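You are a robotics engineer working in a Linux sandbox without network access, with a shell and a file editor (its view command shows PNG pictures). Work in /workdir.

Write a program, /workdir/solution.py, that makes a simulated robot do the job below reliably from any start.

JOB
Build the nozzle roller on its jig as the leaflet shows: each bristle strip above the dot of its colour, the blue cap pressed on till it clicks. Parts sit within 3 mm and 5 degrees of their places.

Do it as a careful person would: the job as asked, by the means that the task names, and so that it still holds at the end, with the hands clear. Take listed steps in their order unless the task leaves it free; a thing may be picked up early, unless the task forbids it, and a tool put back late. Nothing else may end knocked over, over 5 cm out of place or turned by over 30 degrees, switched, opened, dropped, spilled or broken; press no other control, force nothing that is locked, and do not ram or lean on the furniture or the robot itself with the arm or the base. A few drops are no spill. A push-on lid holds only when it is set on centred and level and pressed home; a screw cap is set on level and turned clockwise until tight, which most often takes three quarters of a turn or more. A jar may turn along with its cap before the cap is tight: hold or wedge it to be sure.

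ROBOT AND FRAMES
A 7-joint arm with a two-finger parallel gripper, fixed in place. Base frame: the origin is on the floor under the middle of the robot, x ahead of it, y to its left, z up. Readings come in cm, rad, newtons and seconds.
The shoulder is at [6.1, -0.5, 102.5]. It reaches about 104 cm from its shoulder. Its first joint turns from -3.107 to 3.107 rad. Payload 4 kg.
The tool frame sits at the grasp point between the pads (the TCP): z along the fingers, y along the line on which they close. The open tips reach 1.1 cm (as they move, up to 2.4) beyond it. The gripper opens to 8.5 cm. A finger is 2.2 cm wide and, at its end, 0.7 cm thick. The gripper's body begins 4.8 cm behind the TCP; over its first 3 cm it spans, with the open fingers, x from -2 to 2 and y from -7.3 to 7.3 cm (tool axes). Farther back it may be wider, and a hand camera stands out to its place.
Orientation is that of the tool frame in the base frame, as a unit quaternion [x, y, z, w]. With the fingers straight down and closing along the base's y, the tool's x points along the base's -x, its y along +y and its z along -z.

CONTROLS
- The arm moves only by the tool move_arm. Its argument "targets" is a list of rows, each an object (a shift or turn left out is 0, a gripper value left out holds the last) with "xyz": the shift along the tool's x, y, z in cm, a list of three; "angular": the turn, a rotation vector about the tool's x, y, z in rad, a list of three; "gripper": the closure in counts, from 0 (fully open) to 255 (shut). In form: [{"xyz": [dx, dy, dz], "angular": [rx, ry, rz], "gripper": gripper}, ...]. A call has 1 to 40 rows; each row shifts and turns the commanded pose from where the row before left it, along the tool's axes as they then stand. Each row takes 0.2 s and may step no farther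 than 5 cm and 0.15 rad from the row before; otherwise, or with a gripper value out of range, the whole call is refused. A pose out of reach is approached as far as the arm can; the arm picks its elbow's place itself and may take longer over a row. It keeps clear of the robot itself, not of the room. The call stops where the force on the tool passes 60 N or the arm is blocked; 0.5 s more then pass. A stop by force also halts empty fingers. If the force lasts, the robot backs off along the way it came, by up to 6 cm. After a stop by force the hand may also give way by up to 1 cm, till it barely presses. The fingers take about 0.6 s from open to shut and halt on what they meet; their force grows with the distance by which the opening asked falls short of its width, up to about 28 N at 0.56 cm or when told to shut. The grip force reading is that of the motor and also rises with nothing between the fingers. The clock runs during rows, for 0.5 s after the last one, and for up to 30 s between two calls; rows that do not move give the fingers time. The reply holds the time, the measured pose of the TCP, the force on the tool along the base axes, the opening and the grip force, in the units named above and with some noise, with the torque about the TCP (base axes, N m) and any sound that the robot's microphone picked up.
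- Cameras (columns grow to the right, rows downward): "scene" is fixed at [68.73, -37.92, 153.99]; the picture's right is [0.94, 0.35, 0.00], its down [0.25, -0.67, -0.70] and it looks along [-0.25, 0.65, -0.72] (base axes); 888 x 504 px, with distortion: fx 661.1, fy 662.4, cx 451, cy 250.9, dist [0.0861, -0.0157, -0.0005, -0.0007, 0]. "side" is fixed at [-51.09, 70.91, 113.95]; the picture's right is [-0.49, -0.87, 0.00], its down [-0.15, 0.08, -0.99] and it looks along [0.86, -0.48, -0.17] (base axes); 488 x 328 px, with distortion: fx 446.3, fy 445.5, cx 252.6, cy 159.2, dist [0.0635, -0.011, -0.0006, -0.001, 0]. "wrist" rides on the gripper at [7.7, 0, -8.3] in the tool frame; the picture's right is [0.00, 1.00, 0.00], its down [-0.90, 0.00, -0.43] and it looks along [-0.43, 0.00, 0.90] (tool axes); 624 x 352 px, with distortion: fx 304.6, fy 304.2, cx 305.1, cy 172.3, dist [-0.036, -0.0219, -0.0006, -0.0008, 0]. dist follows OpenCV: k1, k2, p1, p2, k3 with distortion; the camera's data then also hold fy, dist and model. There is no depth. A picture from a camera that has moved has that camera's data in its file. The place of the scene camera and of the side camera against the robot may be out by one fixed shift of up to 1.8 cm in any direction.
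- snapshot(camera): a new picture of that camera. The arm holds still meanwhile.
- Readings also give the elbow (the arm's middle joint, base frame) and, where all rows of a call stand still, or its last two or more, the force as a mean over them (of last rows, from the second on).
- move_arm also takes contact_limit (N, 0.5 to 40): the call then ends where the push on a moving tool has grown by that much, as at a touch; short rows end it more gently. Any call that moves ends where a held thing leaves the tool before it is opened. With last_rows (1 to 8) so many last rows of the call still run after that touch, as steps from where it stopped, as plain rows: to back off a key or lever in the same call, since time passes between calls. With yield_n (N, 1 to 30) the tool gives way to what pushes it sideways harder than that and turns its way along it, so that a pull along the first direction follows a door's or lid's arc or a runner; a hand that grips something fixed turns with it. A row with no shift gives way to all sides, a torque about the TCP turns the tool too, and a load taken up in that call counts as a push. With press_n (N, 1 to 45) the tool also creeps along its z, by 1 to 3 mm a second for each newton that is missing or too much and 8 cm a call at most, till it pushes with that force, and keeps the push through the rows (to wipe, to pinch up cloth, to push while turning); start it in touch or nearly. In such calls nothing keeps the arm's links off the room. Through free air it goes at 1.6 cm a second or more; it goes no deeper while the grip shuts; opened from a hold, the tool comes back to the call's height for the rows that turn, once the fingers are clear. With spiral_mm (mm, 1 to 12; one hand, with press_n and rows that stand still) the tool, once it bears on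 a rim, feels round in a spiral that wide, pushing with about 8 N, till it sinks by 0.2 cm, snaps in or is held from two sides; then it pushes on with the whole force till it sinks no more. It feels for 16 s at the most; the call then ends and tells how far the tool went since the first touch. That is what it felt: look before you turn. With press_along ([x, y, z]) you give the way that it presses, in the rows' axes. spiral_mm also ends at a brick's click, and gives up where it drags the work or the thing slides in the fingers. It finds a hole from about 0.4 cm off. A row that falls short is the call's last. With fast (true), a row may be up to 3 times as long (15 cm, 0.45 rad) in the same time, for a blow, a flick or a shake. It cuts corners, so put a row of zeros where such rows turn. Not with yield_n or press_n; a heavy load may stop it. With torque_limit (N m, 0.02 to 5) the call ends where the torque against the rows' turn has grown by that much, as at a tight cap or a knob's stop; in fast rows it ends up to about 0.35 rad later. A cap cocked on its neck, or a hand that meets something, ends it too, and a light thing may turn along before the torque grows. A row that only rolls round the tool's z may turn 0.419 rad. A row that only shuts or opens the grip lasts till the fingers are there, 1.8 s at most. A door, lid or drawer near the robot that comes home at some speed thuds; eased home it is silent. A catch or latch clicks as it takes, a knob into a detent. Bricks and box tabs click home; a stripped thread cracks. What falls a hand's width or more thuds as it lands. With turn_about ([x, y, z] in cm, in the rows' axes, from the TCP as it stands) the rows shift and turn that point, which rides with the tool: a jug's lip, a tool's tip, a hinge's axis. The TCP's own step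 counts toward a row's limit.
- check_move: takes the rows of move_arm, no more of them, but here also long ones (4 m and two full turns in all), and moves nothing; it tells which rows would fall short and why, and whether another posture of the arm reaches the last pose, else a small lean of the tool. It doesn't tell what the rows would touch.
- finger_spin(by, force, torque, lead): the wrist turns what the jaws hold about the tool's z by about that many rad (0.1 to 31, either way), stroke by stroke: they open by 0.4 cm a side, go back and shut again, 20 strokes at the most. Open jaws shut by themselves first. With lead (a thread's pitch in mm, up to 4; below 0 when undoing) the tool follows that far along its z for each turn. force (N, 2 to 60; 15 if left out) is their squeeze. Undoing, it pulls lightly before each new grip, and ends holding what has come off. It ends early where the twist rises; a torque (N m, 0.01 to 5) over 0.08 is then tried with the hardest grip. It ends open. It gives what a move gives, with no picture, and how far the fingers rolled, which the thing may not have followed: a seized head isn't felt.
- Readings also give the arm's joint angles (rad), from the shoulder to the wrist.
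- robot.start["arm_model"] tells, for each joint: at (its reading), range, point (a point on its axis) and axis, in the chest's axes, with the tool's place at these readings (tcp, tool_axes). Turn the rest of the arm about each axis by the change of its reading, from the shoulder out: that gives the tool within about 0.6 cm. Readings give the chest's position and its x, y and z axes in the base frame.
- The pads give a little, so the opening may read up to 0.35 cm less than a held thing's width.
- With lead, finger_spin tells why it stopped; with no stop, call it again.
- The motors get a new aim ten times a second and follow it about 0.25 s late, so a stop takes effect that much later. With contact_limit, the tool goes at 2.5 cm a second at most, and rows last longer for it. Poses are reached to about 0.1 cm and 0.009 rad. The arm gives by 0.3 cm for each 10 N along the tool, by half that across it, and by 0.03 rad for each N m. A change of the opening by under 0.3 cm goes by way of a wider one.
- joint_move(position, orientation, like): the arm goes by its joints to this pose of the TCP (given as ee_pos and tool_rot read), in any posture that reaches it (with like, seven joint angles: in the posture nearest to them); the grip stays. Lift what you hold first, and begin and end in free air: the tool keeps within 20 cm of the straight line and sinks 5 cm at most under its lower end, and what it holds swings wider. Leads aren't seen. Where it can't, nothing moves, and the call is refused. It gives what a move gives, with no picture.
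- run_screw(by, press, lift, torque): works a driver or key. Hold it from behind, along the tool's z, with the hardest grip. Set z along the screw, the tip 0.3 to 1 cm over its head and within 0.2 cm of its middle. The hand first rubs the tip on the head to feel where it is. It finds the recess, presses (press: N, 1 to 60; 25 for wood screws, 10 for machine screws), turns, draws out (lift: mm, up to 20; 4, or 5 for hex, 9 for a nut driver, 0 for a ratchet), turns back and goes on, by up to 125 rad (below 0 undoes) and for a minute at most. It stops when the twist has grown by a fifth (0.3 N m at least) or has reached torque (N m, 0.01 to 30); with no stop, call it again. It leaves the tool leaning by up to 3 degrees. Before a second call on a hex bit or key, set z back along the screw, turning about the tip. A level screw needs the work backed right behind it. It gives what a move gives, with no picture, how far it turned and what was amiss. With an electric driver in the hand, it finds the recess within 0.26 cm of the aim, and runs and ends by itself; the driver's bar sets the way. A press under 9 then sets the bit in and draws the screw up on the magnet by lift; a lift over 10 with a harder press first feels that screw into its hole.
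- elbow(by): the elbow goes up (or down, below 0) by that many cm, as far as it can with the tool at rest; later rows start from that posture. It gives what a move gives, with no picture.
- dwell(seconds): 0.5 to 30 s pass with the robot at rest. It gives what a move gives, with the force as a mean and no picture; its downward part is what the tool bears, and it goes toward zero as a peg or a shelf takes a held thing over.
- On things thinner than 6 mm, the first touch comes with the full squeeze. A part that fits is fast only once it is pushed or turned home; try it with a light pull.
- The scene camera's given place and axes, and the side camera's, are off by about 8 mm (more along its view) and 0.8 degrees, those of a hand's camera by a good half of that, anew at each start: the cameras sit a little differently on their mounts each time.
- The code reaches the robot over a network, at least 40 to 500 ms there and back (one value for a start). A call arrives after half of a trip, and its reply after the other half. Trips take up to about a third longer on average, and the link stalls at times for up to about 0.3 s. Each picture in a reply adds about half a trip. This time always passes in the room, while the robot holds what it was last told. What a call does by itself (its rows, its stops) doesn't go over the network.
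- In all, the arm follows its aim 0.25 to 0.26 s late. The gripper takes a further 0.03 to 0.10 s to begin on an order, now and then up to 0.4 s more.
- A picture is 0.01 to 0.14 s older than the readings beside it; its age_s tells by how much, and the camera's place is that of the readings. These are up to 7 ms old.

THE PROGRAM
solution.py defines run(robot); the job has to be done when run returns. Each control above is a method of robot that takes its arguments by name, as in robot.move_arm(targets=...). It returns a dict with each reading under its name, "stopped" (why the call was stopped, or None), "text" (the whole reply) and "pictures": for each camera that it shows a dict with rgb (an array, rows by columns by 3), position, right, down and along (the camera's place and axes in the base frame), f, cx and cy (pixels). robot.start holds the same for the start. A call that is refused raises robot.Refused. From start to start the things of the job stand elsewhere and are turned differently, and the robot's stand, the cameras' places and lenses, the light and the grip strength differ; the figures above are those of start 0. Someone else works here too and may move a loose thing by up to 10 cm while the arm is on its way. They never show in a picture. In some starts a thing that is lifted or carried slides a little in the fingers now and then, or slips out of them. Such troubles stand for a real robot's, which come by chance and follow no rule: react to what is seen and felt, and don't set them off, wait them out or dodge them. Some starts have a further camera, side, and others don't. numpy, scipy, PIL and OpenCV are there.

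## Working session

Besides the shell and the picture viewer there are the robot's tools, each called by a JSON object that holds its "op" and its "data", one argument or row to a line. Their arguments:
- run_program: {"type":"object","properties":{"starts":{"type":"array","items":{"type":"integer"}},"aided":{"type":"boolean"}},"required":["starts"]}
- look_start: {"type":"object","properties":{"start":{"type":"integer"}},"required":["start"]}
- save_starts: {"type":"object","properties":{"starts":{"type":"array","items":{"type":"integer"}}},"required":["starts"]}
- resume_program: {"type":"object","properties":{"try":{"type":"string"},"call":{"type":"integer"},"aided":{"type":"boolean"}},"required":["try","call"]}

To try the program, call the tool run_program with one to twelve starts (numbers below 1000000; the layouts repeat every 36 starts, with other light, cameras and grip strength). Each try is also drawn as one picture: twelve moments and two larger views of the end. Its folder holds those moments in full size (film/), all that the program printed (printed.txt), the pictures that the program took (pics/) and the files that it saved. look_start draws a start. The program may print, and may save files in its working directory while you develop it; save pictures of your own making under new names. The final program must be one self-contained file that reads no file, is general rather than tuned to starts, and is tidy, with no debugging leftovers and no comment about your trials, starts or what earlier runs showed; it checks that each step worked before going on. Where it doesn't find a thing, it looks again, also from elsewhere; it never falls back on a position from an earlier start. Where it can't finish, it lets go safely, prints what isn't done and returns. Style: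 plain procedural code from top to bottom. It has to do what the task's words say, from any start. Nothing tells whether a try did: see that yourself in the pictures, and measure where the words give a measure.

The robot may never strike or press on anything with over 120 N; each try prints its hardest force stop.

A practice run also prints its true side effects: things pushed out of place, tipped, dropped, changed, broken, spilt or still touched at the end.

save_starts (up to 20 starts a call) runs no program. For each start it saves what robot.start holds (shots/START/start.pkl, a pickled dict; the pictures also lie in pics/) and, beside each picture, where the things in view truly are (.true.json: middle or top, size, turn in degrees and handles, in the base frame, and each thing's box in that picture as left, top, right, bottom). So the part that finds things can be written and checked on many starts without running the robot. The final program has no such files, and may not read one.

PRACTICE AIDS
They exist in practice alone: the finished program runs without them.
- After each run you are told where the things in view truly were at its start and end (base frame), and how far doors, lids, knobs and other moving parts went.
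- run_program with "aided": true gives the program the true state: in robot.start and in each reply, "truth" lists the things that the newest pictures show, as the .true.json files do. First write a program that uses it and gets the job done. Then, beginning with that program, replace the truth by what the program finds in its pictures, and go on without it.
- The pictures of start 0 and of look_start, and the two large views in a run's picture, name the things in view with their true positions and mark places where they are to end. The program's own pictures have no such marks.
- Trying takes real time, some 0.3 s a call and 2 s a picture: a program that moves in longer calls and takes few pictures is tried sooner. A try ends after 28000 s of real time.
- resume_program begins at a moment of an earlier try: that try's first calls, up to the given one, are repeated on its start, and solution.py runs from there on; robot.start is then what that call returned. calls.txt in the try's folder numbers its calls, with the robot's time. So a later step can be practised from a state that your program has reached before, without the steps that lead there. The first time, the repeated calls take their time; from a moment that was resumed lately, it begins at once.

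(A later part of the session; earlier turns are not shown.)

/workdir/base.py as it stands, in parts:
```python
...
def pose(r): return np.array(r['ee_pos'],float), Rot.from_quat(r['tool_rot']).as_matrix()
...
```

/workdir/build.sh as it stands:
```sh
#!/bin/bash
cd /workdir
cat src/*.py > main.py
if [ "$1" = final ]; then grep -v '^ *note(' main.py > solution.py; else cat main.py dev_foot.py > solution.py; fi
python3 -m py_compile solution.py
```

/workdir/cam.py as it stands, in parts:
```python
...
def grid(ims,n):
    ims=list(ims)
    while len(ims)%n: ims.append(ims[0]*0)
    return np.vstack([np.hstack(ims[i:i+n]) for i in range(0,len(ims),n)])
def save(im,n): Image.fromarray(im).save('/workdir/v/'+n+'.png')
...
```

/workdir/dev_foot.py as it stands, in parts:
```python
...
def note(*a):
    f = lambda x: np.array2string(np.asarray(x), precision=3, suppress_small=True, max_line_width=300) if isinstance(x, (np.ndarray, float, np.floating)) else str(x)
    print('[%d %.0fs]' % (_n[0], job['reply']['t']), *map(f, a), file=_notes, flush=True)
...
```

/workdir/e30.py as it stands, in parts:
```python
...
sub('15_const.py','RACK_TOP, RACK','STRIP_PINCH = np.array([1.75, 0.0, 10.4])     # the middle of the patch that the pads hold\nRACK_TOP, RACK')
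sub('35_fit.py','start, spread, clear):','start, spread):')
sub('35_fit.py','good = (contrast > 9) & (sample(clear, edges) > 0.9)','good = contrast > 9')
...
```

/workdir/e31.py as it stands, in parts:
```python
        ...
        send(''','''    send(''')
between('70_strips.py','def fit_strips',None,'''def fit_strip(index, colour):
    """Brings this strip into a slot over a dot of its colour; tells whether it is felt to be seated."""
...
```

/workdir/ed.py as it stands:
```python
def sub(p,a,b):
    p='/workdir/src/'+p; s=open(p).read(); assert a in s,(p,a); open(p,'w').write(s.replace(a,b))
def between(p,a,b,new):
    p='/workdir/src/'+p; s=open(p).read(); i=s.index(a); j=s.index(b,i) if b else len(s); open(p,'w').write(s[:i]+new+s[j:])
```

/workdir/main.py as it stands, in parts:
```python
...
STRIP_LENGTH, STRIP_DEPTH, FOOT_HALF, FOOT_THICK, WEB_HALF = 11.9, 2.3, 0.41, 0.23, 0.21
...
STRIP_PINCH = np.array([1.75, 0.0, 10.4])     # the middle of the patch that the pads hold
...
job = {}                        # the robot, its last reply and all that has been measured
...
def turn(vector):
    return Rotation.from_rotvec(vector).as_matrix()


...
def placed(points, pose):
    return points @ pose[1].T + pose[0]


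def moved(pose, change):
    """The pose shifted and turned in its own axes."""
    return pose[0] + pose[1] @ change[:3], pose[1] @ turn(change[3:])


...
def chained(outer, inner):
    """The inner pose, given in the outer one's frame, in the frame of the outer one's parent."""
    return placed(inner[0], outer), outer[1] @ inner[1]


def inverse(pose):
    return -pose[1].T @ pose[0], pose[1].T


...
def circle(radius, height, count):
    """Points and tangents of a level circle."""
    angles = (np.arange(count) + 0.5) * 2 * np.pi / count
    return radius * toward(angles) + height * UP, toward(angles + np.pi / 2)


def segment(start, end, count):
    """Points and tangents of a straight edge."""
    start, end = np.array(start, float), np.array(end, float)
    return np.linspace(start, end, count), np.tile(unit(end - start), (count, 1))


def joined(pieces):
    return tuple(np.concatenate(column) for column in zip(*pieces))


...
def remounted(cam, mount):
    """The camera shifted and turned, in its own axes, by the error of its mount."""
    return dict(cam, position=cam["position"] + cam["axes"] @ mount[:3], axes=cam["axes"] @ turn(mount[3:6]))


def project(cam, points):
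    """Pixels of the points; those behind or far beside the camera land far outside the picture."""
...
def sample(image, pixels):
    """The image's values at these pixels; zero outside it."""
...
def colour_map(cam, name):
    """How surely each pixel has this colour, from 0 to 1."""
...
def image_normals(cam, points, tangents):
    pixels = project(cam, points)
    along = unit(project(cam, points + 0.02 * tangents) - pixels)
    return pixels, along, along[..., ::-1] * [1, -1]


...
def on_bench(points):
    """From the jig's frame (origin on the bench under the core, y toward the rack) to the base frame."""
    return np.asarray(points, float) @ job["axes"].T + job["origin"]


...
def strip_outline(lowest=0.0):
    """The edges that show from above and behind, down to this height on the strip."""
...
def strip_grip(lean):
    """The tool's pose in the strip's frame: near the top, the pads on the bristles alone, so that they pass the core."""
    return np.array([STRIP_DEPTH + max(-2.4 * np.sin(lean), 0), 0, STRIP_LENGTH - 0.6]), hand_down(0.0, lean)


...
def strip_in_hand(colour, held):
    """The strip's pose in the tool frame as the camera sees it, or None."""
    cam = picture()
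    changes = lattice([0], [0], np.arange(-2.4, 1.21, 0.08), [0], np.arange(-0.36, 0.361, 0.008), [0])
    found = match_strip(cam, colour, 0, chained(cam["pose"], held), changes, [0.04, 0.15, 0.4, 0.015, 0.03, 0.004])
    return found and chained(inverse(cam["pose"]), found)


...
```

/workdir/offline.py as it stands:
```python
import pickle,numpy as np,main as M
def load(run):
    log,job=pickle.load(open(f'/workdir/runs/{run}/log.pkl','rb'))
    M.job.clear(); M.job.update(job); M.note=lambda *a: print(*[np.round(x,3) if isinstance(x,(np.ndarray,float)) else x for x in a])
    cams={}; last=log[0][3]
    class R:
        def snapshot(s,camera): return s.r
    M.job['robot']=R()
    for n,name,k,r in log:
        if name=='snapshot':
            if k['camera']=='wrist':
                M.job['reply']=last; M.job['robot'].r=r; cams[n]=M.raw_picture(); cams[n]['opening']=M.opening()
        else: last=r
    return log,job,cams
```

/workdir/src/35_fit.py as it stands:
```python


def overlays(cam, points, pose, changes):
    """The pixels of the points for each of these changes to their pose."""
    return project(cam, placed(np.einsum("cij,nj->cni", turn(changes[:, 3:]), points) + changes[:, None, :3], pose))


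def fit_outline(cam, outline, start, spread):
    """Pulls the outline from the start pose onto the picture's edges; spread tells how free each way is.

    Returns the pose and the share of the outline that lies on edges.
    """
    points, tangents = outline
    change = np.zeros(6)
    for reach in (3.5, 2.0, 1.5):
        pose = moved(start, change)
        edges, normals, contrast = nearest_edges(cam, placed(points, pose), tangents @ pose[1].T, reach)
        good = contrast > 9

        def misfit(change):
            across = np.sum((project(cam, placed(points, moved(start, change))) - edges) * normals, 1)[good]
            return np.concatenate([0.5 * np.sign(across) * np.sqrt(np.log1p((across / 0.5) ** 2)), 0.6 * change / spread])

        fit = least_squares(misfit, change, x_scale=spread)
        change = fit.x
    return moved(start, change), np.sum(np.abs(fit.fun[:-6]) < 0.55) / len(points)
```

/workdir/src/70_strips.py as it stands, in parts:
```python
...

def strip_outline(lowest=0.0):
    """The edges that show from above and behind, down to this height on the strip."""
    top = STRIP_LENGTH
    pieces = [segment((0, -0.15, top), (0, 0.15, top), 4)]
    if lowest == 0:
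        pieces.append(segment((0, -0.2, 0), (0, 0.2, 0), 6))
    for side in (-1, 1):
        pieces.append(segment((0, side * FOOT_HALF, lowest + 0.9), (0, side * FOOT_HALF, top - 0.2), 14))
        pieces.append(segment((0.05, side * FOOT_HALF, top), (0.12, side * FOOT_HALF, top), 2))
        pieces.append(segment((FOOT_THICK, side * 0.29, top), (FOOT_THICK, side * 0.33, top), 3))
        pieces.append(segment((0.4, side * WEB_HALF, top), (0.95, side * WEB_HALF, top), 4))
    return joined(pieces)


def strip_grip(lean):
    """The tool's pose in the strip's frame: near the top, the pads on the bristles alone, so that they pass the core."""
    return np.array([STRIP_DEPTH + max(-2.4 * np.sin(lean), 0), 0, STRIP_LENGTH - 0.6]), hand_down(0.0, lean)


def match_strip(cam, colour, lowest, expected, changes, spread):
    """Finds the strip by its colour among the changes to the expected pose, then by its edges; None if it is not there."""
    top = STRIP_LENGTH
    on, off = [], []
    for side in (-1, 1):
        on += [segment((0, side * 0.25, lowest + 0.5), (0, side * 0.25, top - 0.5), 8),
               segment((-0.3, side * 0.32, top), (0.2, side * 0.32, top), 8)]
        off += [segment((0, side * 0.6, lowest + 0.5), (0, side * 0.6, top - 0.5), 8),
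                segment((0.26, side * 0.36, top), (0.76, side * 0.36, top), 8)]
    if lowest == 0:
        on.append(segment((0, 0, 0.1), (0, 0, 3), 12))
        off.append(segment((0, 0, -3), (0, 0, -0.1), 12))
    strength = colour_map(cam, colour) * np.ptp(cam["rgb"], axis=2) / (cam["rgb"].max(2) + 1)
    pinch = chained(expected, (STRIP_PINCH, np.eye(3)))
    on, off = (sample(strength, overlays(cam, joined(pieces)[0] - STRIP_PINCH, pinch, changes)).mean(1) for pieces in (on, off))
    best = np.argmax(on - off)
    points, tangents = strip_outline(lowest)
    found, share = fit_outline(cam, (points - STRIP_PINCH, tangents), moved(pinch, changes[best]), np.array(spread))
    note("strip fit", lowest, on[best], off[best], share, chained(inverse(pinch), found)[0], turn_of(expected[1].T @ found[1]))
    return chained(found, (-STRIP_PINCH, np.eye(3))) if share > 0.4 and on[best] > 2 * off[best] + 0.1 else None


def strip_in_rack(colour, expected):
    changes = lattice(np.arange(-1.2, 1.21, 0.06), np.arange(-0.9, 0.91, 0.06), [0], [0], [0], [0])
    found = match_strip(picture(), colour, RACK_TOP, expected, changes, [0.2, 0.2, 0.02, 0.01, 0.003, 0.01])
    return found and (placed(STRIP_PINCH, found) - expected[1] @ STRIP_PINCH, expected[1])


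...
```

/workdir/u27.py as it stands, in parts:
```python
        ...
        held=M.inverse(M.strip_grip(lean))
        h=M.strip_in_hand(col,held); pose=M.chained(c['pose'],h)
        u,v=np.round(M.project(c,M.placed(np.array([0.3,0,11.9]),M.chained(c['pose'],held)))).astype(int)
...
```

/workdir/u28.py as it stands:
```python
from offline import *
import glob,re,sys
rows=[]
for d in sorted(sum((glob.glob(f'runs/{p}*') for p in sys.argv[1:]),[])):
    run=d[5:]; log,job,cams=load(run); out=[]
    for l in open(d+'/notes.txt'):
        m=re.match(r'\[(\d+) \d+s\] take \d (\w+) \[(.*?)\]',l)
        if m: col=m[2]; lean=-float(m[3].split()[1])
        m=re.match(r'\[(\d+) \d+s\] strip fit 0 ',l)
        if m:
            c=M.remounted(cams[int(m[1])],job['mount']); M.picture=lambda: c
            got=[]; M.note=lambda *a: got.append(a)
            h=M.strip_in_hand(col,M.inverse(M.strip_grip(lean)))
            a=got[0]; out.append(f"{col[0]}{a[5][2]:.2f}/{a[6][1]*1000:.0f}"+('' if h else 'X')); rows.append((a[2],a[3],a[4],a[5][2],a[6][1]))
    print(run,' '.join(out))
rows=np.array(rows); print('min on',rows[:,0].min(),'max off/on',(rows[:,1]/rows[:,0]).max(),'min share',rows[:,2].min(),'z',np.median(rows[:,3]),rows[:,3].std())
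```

```bash
cd /workdir && python3 - <<'EOF'
s=open('u28.py').read()
s=s.replace("        m=re.match(r'\\[(\\d+) \\d+s\\] strip fit 0 ',l)","""        m=re.match(r'\\[(\\d+) \\d+s\\] gripped.*\\[(.*?)\\]$',l)
        if m:
            Rt=M.Rotation.from_quat(log[int(m[1])][3]['tool_rot']).as_matrix(); err=Rt.T@np.array(m[2].split(),float)*[1,0,1]
            g=M.inverse(M.strip_grip(lean)); held=(g[0]-err,g[1])
        m=re.match(r'\\[(\\d+) \\d+s\\] strip fit 0 ',l)""").replace("M.strip_in_hand(col,M.inverse(M.strip_grip(lean)))","M.strip_in_hand(col,held)")
open('u28.py','w').write(s)
EOF
python3 u28.py 012 015 018
```

```text
012_start0 y0.09/-2 y0.05/4 g-0.03/-5 g-0.04/-1
012_start24 y-0.10/-1 y0.03/-6 g-0.23/-26 g-0.20/-24
012_start30 y0.03/2 y-0.05/2 g-0.23/11 g-0.19/-11
015_start1 y0.01/-3 y0.07/-4 y0.06/-3 g0.02/-6 g0.13/-5
015_start11 y-0.09/0 y-0.22/-9 g0.16/-2 g-0.01/4
015_start15 y0.21/-22 y-0.04/2 g0.11/-12 g0.12/-12 g-0.02/3
015_start24 y-0.20/-15 y0.04/-1 y0.05/0 g0.02/-0 g-0.11/1
015_start28 y-0.08/6 y-0.01/5 g-0.06/-3 g-0.10/5
015_start7 
018_start15 y0.01/-1 y0.10/2 g-0.13/-11 g-0.22/-8 g-0.20/-10 g0.11/-4 g0.02/-1
018_start28 y-0.16/4 y0.11/2 g0.05/-7 g-0.16/5
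018_start35 y0.16/-2 y-0.24/-9 g0.11/-3 g0.12/-4 g0.11/-5
018_start43 y0.08/-9 y0.20/-13 g0.09/-9 g0.10/-11 g0.04/-11
018_start7 y-0.03/-3 y-0.05/-10 g-0.13/-19 g0.10/-1
018_start79 y0.17/-11 y0.05/-7 g0.03/-30 g0.06/-4
min on 0.4280799627304077 max off/on 0.050942378303144735 min share 0.625 z 0.021162369265240955 0.12018221397216322
```

```bash
cd /workdir && cat >> u28.py <<'EOF'
import cam as C, cv2
C.save(C.grid(ims,8),'a')
EOF
python3 - <<'EOF'
s=open('u28.py').read()
s=s.replace("rows=[]\n","rows=[]; ims=[]\nimport cv2\n",1).replace("    print(run,' '.join(out))","""            pose=M.chained(c['pose'],h); parts=[]
            for P,hh in (([0,0,0],12),([0.15,0,11.9],12)):
                u,v=np.round(M.project(c,M.placed(np.array(P),M.chained(c['pose'],held)))).astype(int)
                s=5; im=cv2.resize(np.clip(c['rgb']*1.2,0,255).astype(np.uint8)[v-hh:v+hh,u-16:u+16],None,fx=s,fy=s,interpolation=cv2.INTER_CUBIC)
                for p in M.project(c,M.placed(M.strip_outline()[0],pose)): cv2.circle(im,(int((p[0]-u+16.5)*s),int((p[1]-v+hh+.5)*s)),1,(255,0,255),-1)
                parts.append(im)
            im=np.vstack(parts); cv2.putText(im,out[-1],(2,12),0,0.45,(0,255,255)); ims.append(im)
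    print(run,' '.join(out))""")
open('u28.py','w').write(s)
EOF
rm -f v/a.png; python3 u28.py 018_start79 018_start7/ 018_start15 015_start15 018_start43 >/dev/null
```

```text
Traceback (most recent call last):
  File "/workdir/u28.py", line 6, in <module>
    run=d[5:]; log,job,cams=load(run); out=[]
                            ~~~~^^^^^
  File "/workdir/offline.py", line 3, in load
    log,job=pickle.load(open(f'/workdir/runs/{run}/log.pkl','rb'))
                        ~~~~^^^^^^^^^^^^^^^^^^^^^^^^^^^^^^^^^^^^^
NotADirectoryError: [Errno 20] Not a directory: '/workdir/runs/018_start7/calls.txt/log.pkl'
```

View /workdir/v/a.png

```text
The path /workdir/v/a.png does not exist. Please provide a valid path.
```

```bash
cd /workdir && rm -f v/a.png; python3 u28.py 018_start79 018_start15 015_start15 018_start43 >/dev/null
```

```text
(no output)
```

View /workdir/v/a.png

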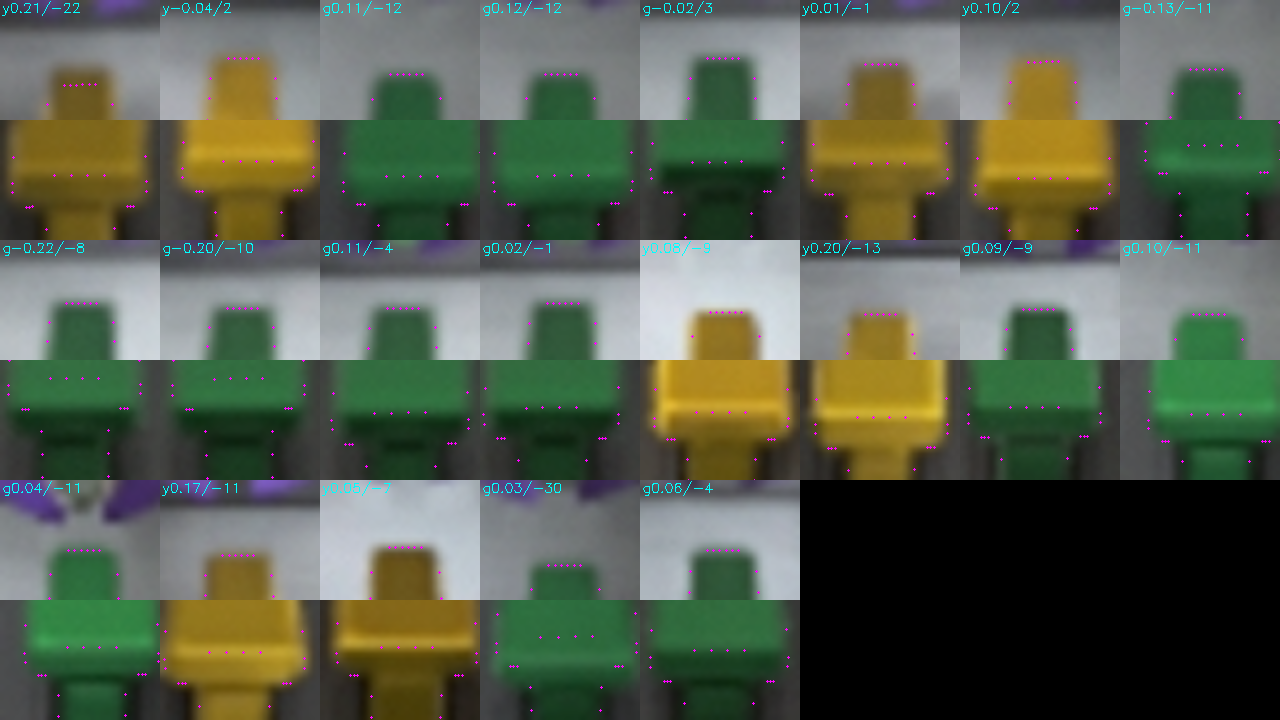

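```bash
cd /workdir && python3 - <<'EOF'
from ed import *
between('70_strips.py','def strip_outline','def strip_grip','''def strip_outline(lowest):
    """The edges that show from above and behind, down to this height on the strip: those across it, and the others."""
    top = STRIP_LENGTH
    across = [segment((0, -0.2, top), (0, 0.2, top), 6)]
    if lowest == 0:
        across.append(segment((0, -0.2, 0), (0, 0.2, 0), 6))
    others = []
    for side in (-1, 1):
        across.append(segment((FOOT_THICK, side * 0.29, top), (FOOT_THICK, side * 0.33, top), 3))
        others.append(segment((0, side * FOOT_HALF, lowest + 0.9), (0, side * FOOT_HALF, top - 0.2), 14))
        others.append(segment((0.05, side * FOOT_HALF, top), (0.12, side * FOOT_HALF, top), 2))
        others.append(segment((0.4, side * WEB_HALF, top), (0.95, side * WEB_HALF, top), 4))
    return joined(across), joined(others)


''')
between('70_strips.py','    best = np.argmax(on - off)','    note("strip fit"','''    across, others = [(points - STRIP_PINCH, tangents) for points, tangents in strip_outline(lowest)]
    inner, outer = edge_sides(cam, across, pinch, changes)
    best = np.argmax(on - off + 0.3 * np.tanh(np.linalg.norm(inner - outer, axis=2) / 15).mean(1))
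    found, share = fit_outline(cam, joined([across, others]), moved(pinch, changes[best]), np.array(spread), (2.0, 1.5, 1.5))
''')
sub('35_fit.py','def fit_outline(cam, outline, start, spread):','''def edge_sides(cam, outline, pose, changes):
    """The colours just to either side of the outline for each of these changes to its pose."""
    points, tangents = outline
    normals = image_normals(cam, placed(points, pose), tangents @ pose[1].T)[2]
    pixels, smooth = overlays(cam, points, pose, changes), cv2.GaussianBlur(cam["rgb"], (0, 0), 0.6)
    return [sample(smooth, pixels + side * normals) for side in (-1.4, 1.4)]


def fit_outline(cam, outline, start, spread, reaches=(3.5, 2.0, 1.5)):''')
sub('35_fit.py','for reach in (3.5, 2.0, 1.5):\n        pose = moved','for reach in reaches:\n        pose = moved')
s=open('u28.py').read().replace("M.strip_outline()[0]","M.joined(M.strip_outline(0))[0]")
s=s.replace("        m=re.match(r'\\[(\\d+) \\d+s\\] gripped","""        m=re.match(r'\\[(\\d+) \\d+s\\] strip fit 3.6 \\S+ \\S+ \\S+ \\[(.*?)\\]',l)
        if m:
            c=M.remounted(cams[int(m[1])],job['mount']); M.picture=lambda: c
            exp=(M.on_bench(job['strips'][idx][1]+[0,1.0,0.6]),job['axes']@M.turn(-np.pi/2*M.UP)); got=[]; M.note=lambda *a: got.append(a)
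            M.strip_in_rack(col,exp); fix=got[0][5][0]-float(m[2].split()[0])*('012' not in run or 1); out.append(f'({fix:.2f})')
        m=re.match(r'\\[(\\d+) \\d+s\\] gripped""").replace("take \\d (\\w+) \\[(.*?)\\]',l)\n        if m: col=m[2]; lean=-float(m[3].split()[1])","take (\\d) (\\w+) \\[(.*?)\\]',l)\n        if m: idx=int(m[2]); col=m[3]; lean=-float(m[4].split()[1])").replace("held=(g[0]-err,g[1])","held=(g[0]-err+g[1]@[fix,0,0],g[1])")
open('u28.py','w').write(s)
EOF
./build.sh; python3 u28.py 015 018
```

```text
015_start1 (-0.00) y-0.12/-6 (-0.11) y0.28/-50 y0.08/-13 (-0.05) g0.08/-8 (-0.00) g0.13/-5
015_start11 (-0.01) y-0.20/-4 (-0.02) y-0.06/-6 (-0.00) g0.17/-2 (-0.01) g-0.00/3
015_start15 (-0.11) y0.34/-20 (-0.14) y0.16/-5 (-0.00) g0.12/-11 g0.13/-12 (-0.00) g-0.01/3
015_start24 (-0.31) y0.19/-32 (-0.03) y0.07/-3 y0.08/-2 (-0.02) g0.05/-2 (-0.00) g-0.10/1
015_start28 (-0.00) y-0.08/6 (-0.04) y0.14/-18 (0.00) g-0.05/-2 (-0.08) g0.03/1
015_start7 (-0.00)
018_start15 (-0.00) y-0.00/-37 (0.00) y0.11/2 (0.00) g0.09/-3 (-0.00) g0.04/-0 g0.04/-2 g0.12/-4 g0.02/-2
018_start28 (-0.01) y-0.21/2 (-0.01) y0.24/-25 (0.00) g0.06/-6 (-0.10) g0.00/0
018_start35 (-0.05) y0.08/-10 (-0.00) y0.06/-0 (0.00) g0.13/-3 (-0.01) g0.14/-4 g0.12/-5
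018_start43 (0.00) y0.09/-9 (-0.00) y0.20/-13 (-0.00) g0.10/-9 (-0.01) g0.13/-12 g0.07/-10
018_start7 (-0.00) y-0.17/-8 (-0.10) y0.07/-15 (0.00) g-0.05/-15 (0.04) g0.04/1
018_start79 (-0.00) y0.21/-41 (0.00) y0.06/-7 (-0.01) g0.25/-22 (-0.00) g0.07/-5
min on 0.4224320352077484 max off/on 0.09293185845387528 min share 0.5344827586206896 z 0.07471932035598172 0.11246587572173236
```

```bash
cd /workdir && python3 - <<'EOF'
from ed import *
sub('70_strips.py','strength = colour_map(cam, colour) * np.ptp(cam["rgb"], axis=2) / (cam["rgb"].max(2) + 1)','strength = colour_map(cam, colour) * np.sqrt(np.ptp(cam["rgb"], axis=2) / 100)')
sub('70_strips.py','0.3 * np.tanh','0.6 * np.tanh')
EOF
./build.sh; rm -f v/a.png; python3 u28.py 015 018
```

```text
015_start1 (-0.00) y-0.12/-6 (-0.11) y0.28/-50 y0.08/-13 (-0.05) g-0.07/-13 (-0.00) g0.13/-5
015_start11 (-0.01) y-0.20/-4 (-0.02) y-0.06/-6 (-0.00) g0.17/-2 (-0.01) g-0.00/3
015_start15 (-0.11) y0.34/-20 (-0.14) y0.16/-5 (-0.00) g0.12/-11 g0.13/-12 (-0.00) g-0.01/3
015_start24 (-0.31) y0.19/-32 (-0.03) y0.08/-3 y0.08/-2 (-0.02) g0.05/-2 (-0.00) g-0.10/1
015_start28 (-0.00) y-0.07/6 (-0.04) y0.06/3 (-0.00) g-0.03/-3 (0.22) g-0.47/17
015_start7 (-0.00)
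018_start15 (-0.00) y0.11/-30 (0.00) y0.10/3 (0.00) g0.09/-3 (-0.00) g0.04/-0 g0.04/-2 g0.13/-5 g0.02/-2
018_start28 (-0.01) y-0.21/2 (-0.01) y0.13/1 (0.00) g0.05/-6 (-0.10) g0.00/0
018_start35 (0.16) y-0.09/7 (-0.00) y-0.24/-9 (0.00) g0.13/-3 (-0.01) g0.14/-4 g0.12/-5
018_start43 (0.00) y0.09/-9 (-0.00) y0.20/-13 (-0.00) g0.10/-9 (-0.01) g0.11/-11 g0.07/-10
018_start7 (-0.00) y-0.17/-8 (-0.00) y-0.05/-10 (0.00) g-0.05/-15 (0.04) g0.04/1
018_start79 (-0.00) y0.22/-43 (0.00) y-0.03/-10 (-0.01) g0.25/-22 (-0.00) g0.07/-5
min on 0.5401705503463745 max off/on 0.06756589071626483 min share 0.5344827586206896 z 0.06692580584163466 0.14082799920271707
```

```bash
cd /workdir && ls && wc -l src/* && cat build.sh && cat dev_foot.py && cat src/10_head.py src/15_const.py src/20_geom.py src/30_pics.py
```

```text
__pycache__
ba0.py
ba1.py
base.py
build.sh
cam.py
dev_foot.py
dev_last.py
e1.py
e2.py
e3.py
e30.py
e31.py
e4.py
e5.py
e6.py
ed.py
lay.py
main.py
nn.sh
offline.py
pics
runs
sheet.py
shots
sm.py
sm.sh
solution.py
src
start0
t1.py
t10.py
t2.py
t3.py
t4.py
t5.py
t6.py
t7.py
t8.py
t9.py
truth.py
u1.py
u10.py
u11.py
u12.py
u13.py
u14.py
u15.py
u2.py
u20.py
u21.py
u22.py
u23.py
u24.py
u25.py
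u26.py
u27.py
u28.py
u3.py
u4.py
u5.py
u6.py
u7.py
u8.py
u9.py
v
x0.npy
x1.npy
   13 src/10_head.py
   38 src/15_const.py
   74 src/20_geom.py
  111 src/30_pics.py
   34 src/35_fit.py
   97 src/40_room.py
  182 src/50_move.py
  304 src/60_survey.py
  144 src/70_strips.py
  276 src/80_discs.py
    9 src/90_run.py
 1282 total
#!/bin/bash
cd /workdir
cat src/*.py > main.py
if [ "$1" = final ]; then grep -v '^ *note(' main.py > solution.py; else cat main.py dev_foot.py > solution.py; fi
python3 -m py_compile solution.py


import pickle as _pk, time as _tm, traceback as _tb
_notes = open('notes.txt', 'w')
def note(*a):
    f = lambda x: np.array2string(np.asarray(x), precision=3, suppress_small=True, max_line_width=300) if isinstance(x, (np.ndarray, float, np.floating)) else str(x)
    print('[%d %.0fs]' % (_n[0], job['reply']['t']), *map(f, a), file=_notes, flush=True)
_n = [0]; _log = []
class _Spy:
    def __init__(s, r): s.r = r; s.start = r.start; s.Refused = r.Refused
    def __getattr__(s, name):
        def call(**k):
            _n[0] += 1
            r = getattr(s.r, name)(**k)
            _log.append((_n[0], name, k, r))
            if r.get('stopped') and 'changed by as much' not in r['stopped'] and 'it sank' not in r['stopped']: note('STOP', r['stopped'].split(';')[0][:120], in_jig(np.array(r['ee_pos'])).round(1))
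            if r.get('heard'): note('HEARD', r['heard'])
            return r
        return call
_run = run
def run(robot):
    _log.append((0, 'start', {}, robot.start))
    try:
        _run(_Spy(robot))
    except Exception:
        print(_tb.format_exc()[-150:]); note('CRASH', _tb.format_exc())
    finally:
        _pk.dump((_log, {k: v for k, v in job.items() if k != 'robot'}), open('log.pkl', 'wb'))
"""Builds the nozzle roller: four bristle strips, guard, pulley, bearing and cap.

Lengths are in cm, angles in rad, forces in N. A pose is a pair (position, rotation matrix).
"""
import itertools

import cv2
import numpy as np
from scipy import ndimage
from scipy.optimize import least_squares
from scipy.spatial.transform import Rotation

ORIGIN, UP = np.zeros(3), np.array([0.0, 0.0, 1.0])

# Sizes of the workpieces and fixtures; heights count from the bench top.
BENCH_HEIGHT = 72.0             # first guess only, the jig fit measures it
PLATE_HALF, PLATE_TOP = 5.5, 1.2
DOT_CIRCLE, DOT_RADIUS = 3.7, 0.81
CORE_RADIUS, CORE_FOOT, CORE_TOP = 1.77, 2.2, 14.2
SHAFT_RADIUS, SHAFT_TOP = 0.4, 18.0
SLOT_FLOOR, SLOT_HALF, NECK_HALF = 0.92, 0.467, 0.25
STRIP_LENGTH, STRIP_DEPTH, FOOT_HALF, FOOT_THICK, WEB_HALF = 11.9, 2.3, 0.41, 0.23, 0.21
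STRIP_RADIUS = 0.98             # from the core's axis to the back of a seated strip
STRIP_PINCH = np.array([1.75, 0.0, 10.4])     # the middle of the patch that the pads hold
RACK_TOP, RACK_STRIP_TOP = 3.6, 12.5
NEXT_STATION = 36.0             # the hand keeps off the bench beyond this, on the rack's side
LEAFLET_HALF, LEAFLET_TOP, LEAFLET_SLOPE, LEAFLET_FOOT = 21.2, 29.7, 0.32, 12.0
LEAFLET_MARK = np.array([1.45, -10.1, 4.8])   # the blue middle of its top view, from the middle of its lower edge
DISCS = {"guard": {"radius": 2.05, "height": 0.9, "seat": 14.2},
         "pulley": {"radius": 1.41, "height": 1.2, "seat": 15.1},
         "bearing": {"radius": 1.1, "height": 0.8, "seat": 16.3},
         "cap": {"radius": 1.52, "height": 1.8, "seat": 16.5}}
BORE_RADIUS = 0.43
SEAL_INNER, SEAL_OUTER, SEAL_TOP = 0.6, 0.94, 0.72    # the bearing's black ring

# Hue, spread of hue (degrees) and least saturation.
COLOURS = {"purple": (270, 24, 0.3), "blue": (220, 20, 0.42), "green": (135, 38, 0.3),
           "yellow": (49, 12, 0.61), "red": (358, 14, 0.45)}

# The wrist camera in the tool frame, and how far its view is tipped toward the fingers.
CAMERA_PLACE, CAMERA_TIP = np.array([7.7, 0.0, -8.3]), np.radians(25.5)

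LOOK_HEIGHT = 6.0               # how far above its grasp the hand stops to look at a part
PLAN_STEP = 0.15                # grid of the bench plan on which the round parts are sought

job = {}                        # the robot, its last reply and all that has been measured


def need(condition, trouble):
    if not condition:
        raise RuntimeError(trouble)


# ---------------------------------------------------------------- geometry

def turn(vector):
    return Rotation.from_rotvec(vector).as_matrix()


def turn_of(matrix):
    return Rotation.from_matrix(matrix).as_rotvec()


def unit(vectors):
    return vectors / np.maximum(np.linalg.norm(vectors, axis=-1, keepdims=True), 1e-9)


def wrap(angle):
    return (angle + np.pi) % (2 * np.pi) - np.pi


def toward(angle):
    """Level unit vector(s) at this angle from the base's x."""
    return np.stack([np.cos(angle), np.sin(angle), np.zeros_like(angle, float)], -1)


def bearing_of(vector):
    return np.arctan2(vector[1], vector[0])


def placed(points, pose):
    return points @ pose[1].T + pose[0]


def moved(pose, change):
    """The pose shifted and turned in its own axes."""
    return pose[0] + pose[1] @ change[:3], pose[1] @ turn(change[3:])


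def raised(pose, height):
    return pose[0] + height * UP, pose[1]


def chained(outer, inner):
    """The inner pose, given in the outer one's frame, in the frame of the outer one's parent."""
    return placed(inner[0], outer), outer[1] @ inner[1]


def inverse(pose):
    return -pose[1].T @ pose[0], pose[1].T


def hand_down(heading, lean=0.0):
    """Fingers down, the camera looking toward heading; lean tips the fingers that way too."""
    return turn(heading * UP) @ turn([0.0, -lean, 0.0]) @ np.diag([-1.0, 1.0, -1.0])


def lattice(*axes):
    return np.stack(np.meshgrid(*axes, indexing="ij"), -1).reshape(-1, len(axes)).astype(float)


def circle(radius, height, count):
    """Points and tangents of a level circle."""
    angles = (np.arange(count) + 0.5) * 2 * np.pi / count
    return radius * toward(angles) + height * UP, toward(angles + np.pi / 2)


def segment(start, end, count):
    """Points and tangents of a straight edge."""
    start, end = np.array(start, float), np.array(end, float)
    return np.linspace(start, end, count), np.tile(unit(end - start), (count, 1))


def joined(pieces):
    return tuple(np.concatenate(column) for column in zip(*pieces))


# ---------------------------------------------------------------- pictures

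def camera_of(picture):
    axes = np.array([picture["right"], picture["down"], picture["along"]], float).T
    lens = np.array([[picture["f"], 0, picture["cx"]], [0, picture.get("fy", picture["f"]), picture["cy"]], [0, 0, 1]])
    return {"rgb": np.asarray(picture["rgb"], np.float32), "position": np.array(picture["position"], float),
            "axes": axes, "lens": lens, "dist": np.array(picture.get("dist", np.zeros(5)), float)}


def remounted(cam, mount):
    """The camera shifted and turned, in its own axes, by the error of its mount."""
    return dict(cam, position=cam["position"] + cam["axes"] @ mount[:3], axes=cam["axes"] @ turn(mount[3:6]))


def project(cam, points):
    """Pixels of the points; those behind or far beside the camera land far outside the picture."""
    local = (points - cam["position"]) @ cam["axes"]
    depth = np.maximum(local[..., 2], 1e-3)
    x, y = local[..., 0] / depth, local[..., 1] / depth
    square = x * x + y * y
    k1, k2, p1, p2, k3 = cam["dist"]
    held = np.minimum(square, 2.2)
    gain = 1 + held * (k1 + held * (k2 + held * k3))
    inside = square < 2.2
    bent = np.stack([x * gain + inside * (2 * p1 * x * y + p2 * (square + 2 * x * x)),
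                     y * gain + inside * (p1 * (square + 2 * y * y) + 2 * p2 * x * y)], -1)
    return np.clip(bent * np.diag(cam["lens"])[:2] + cam["lens"][:2, 2], -5000, 5000)


def point_at_height(cam, pixel, height):
    flat = cv2.undistortPoints(np.array([[pixel]], float), cam["lens"], cam["dist"])[0, 0]
    ray = cam["axes"] @ np.append(flat, 1.0)
    return cam["position"] + ray * (height - cam["position"][2]) / min(ray[2], -0.02)


def sample(image, pixels):
    """The image's values at these pixels; zero outside it."""
    flat = pixels.reshape(-1, 2).astype(np.float32)
    count = len(flat)
    flat = np.vstack([flat, np.zeros((-count % 1000, 2), np.float32)]).reshape(-1, 1000, 2)
    values = cv2.remap(np.asarray(image, np.float32), flat, None, cv2.INTER_LINEAR)
    return values.reshape(-1, *image.shape[2:])[:count].reshape(pixels.shape[:-1] + image.shape[2:])


def in_frame(cam, pixels, margin=4):
    rows, columns = cam["rgb"].shape[:2]
    return np.all((pixels > margin) & (pixels < np.array([columns, rows]) - 1 - margin), -1)


def colour_map(cam, name):
    """How surely each pixel has this colour, from 0 to 1."""
    hue, saturation, value = cv2.split(cv2.cvtColor(cam["rgb"], cv2.COLOR_RGB2HSV))
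    middle, spread, least = COLOURS[name]
    off = np.abs((hue - middle + 180) % 360 - 180)
    return (np.clip((spread - off) / 4 + 0.5, 0, 1) * np.clip((saturation - least) / 0.12 + 0.5, 0, 1)
            * np.clip((value - 18) / 12, 0, 1))


def blobs(weights, least):
    """Label picture and (label, middle pixel, area) of the patches with at least so many pixels."""
    count, labels, stats, middles = cv2.connectedComponentsWithStats((weights > 0.5).astype(np.uint8))
    return labels, [(i, middles[i], stats[i, 4]) for i in range(1, count) if stats[i, 4] >= least]


def outline_mask(cam, points):
    """The pixels that the convex body round these points covers."""
    mask = np.zeros(cam["rgb"].shape[:2], np.uint8)
    ahead = points[(points - cam["position"]) @ cam["axes"][:, 2] > 1]
    if len(ahead) > 2:
        cv2.fillConvexPoly(mask, cv2.convexHull(np.round(project(cam, ahead)).astype(np.int32)), 1)
    return mask


def image_normals(cam, points, tangents):
    pixels = project(cam, points)
    along = unit(project(cam, points + 0.02 * tangents) - pixels)
    return pixels, along, along[..., ::-1] * [1, -1]


def nearest_edges(cam, points, tangents, reach):
    """For each model point: the strongest edge across it within reach pixels, its normal and its contrast."""
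    pixels, along, normal = image_normals(cam, points, tangents)
    steps = np.arange(-reach - 1.5, reach + 1.51, 0.25)
    line = pixels[:, None] + steps[None, :, None] * normal[:, None]
    profile = np.mean([sample(cam["rgb"], line + side * along[:, None]) for side in (-0.7, 0, 0.7)], 0)
    slope = np.linalg.norm(profile[:, 6:] - profile[:, :-6], axis=2)
    steps = steps[3:-3]
    peak = np.argmax((slope * (1 - 0.25 * (steps / reach) ** 2))[:, 3:-3], 1) + 3
    near = np.take_along_axis(slope, peak[:, None] + np.arange(-3, 4), 1)
    weights = np.maximum(near - 0.75 * near[:, 3:4], 0) + 1e-6
    offset = steps[peak] + 0.25 * (weights @ np.arange(-3, 4)) / weights.sum(1)
    contrast = near[:, 3] * (near[:, 3] > np.maximum(near[:, 0], near[:, 6])) * in_frame(cam, pixels)
    return pixels + offset[:, None] * normal, normal, contrast


def colour_balance(rgb):
    """Gains that make the picture's bright, plain surfaces grey."""
    pixels = rgb[::3, ::3].reshape(-1, 3) + 1
    light = pixels.mean(1)
    chosen = (light > np.percentile(light, 45)) & (pixels.max(1) < 253)
    if chosen.sum() < 100:
        return np.ones(3, np.float32)
    return (1 / np.median(pixels[chosen] / light[chosen, None], 0)).astype(np.float32)


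def unhidden(cam, names):
    """The pixels that neither the fingers nor these obstacles cover."""
    covered = sum(outline_mask(cam, block_corners(job["blocks"][name])) for name in names if name in job["blocks"])
    return (cam["free"] & (covered == 0)).astype(np.float32)
```

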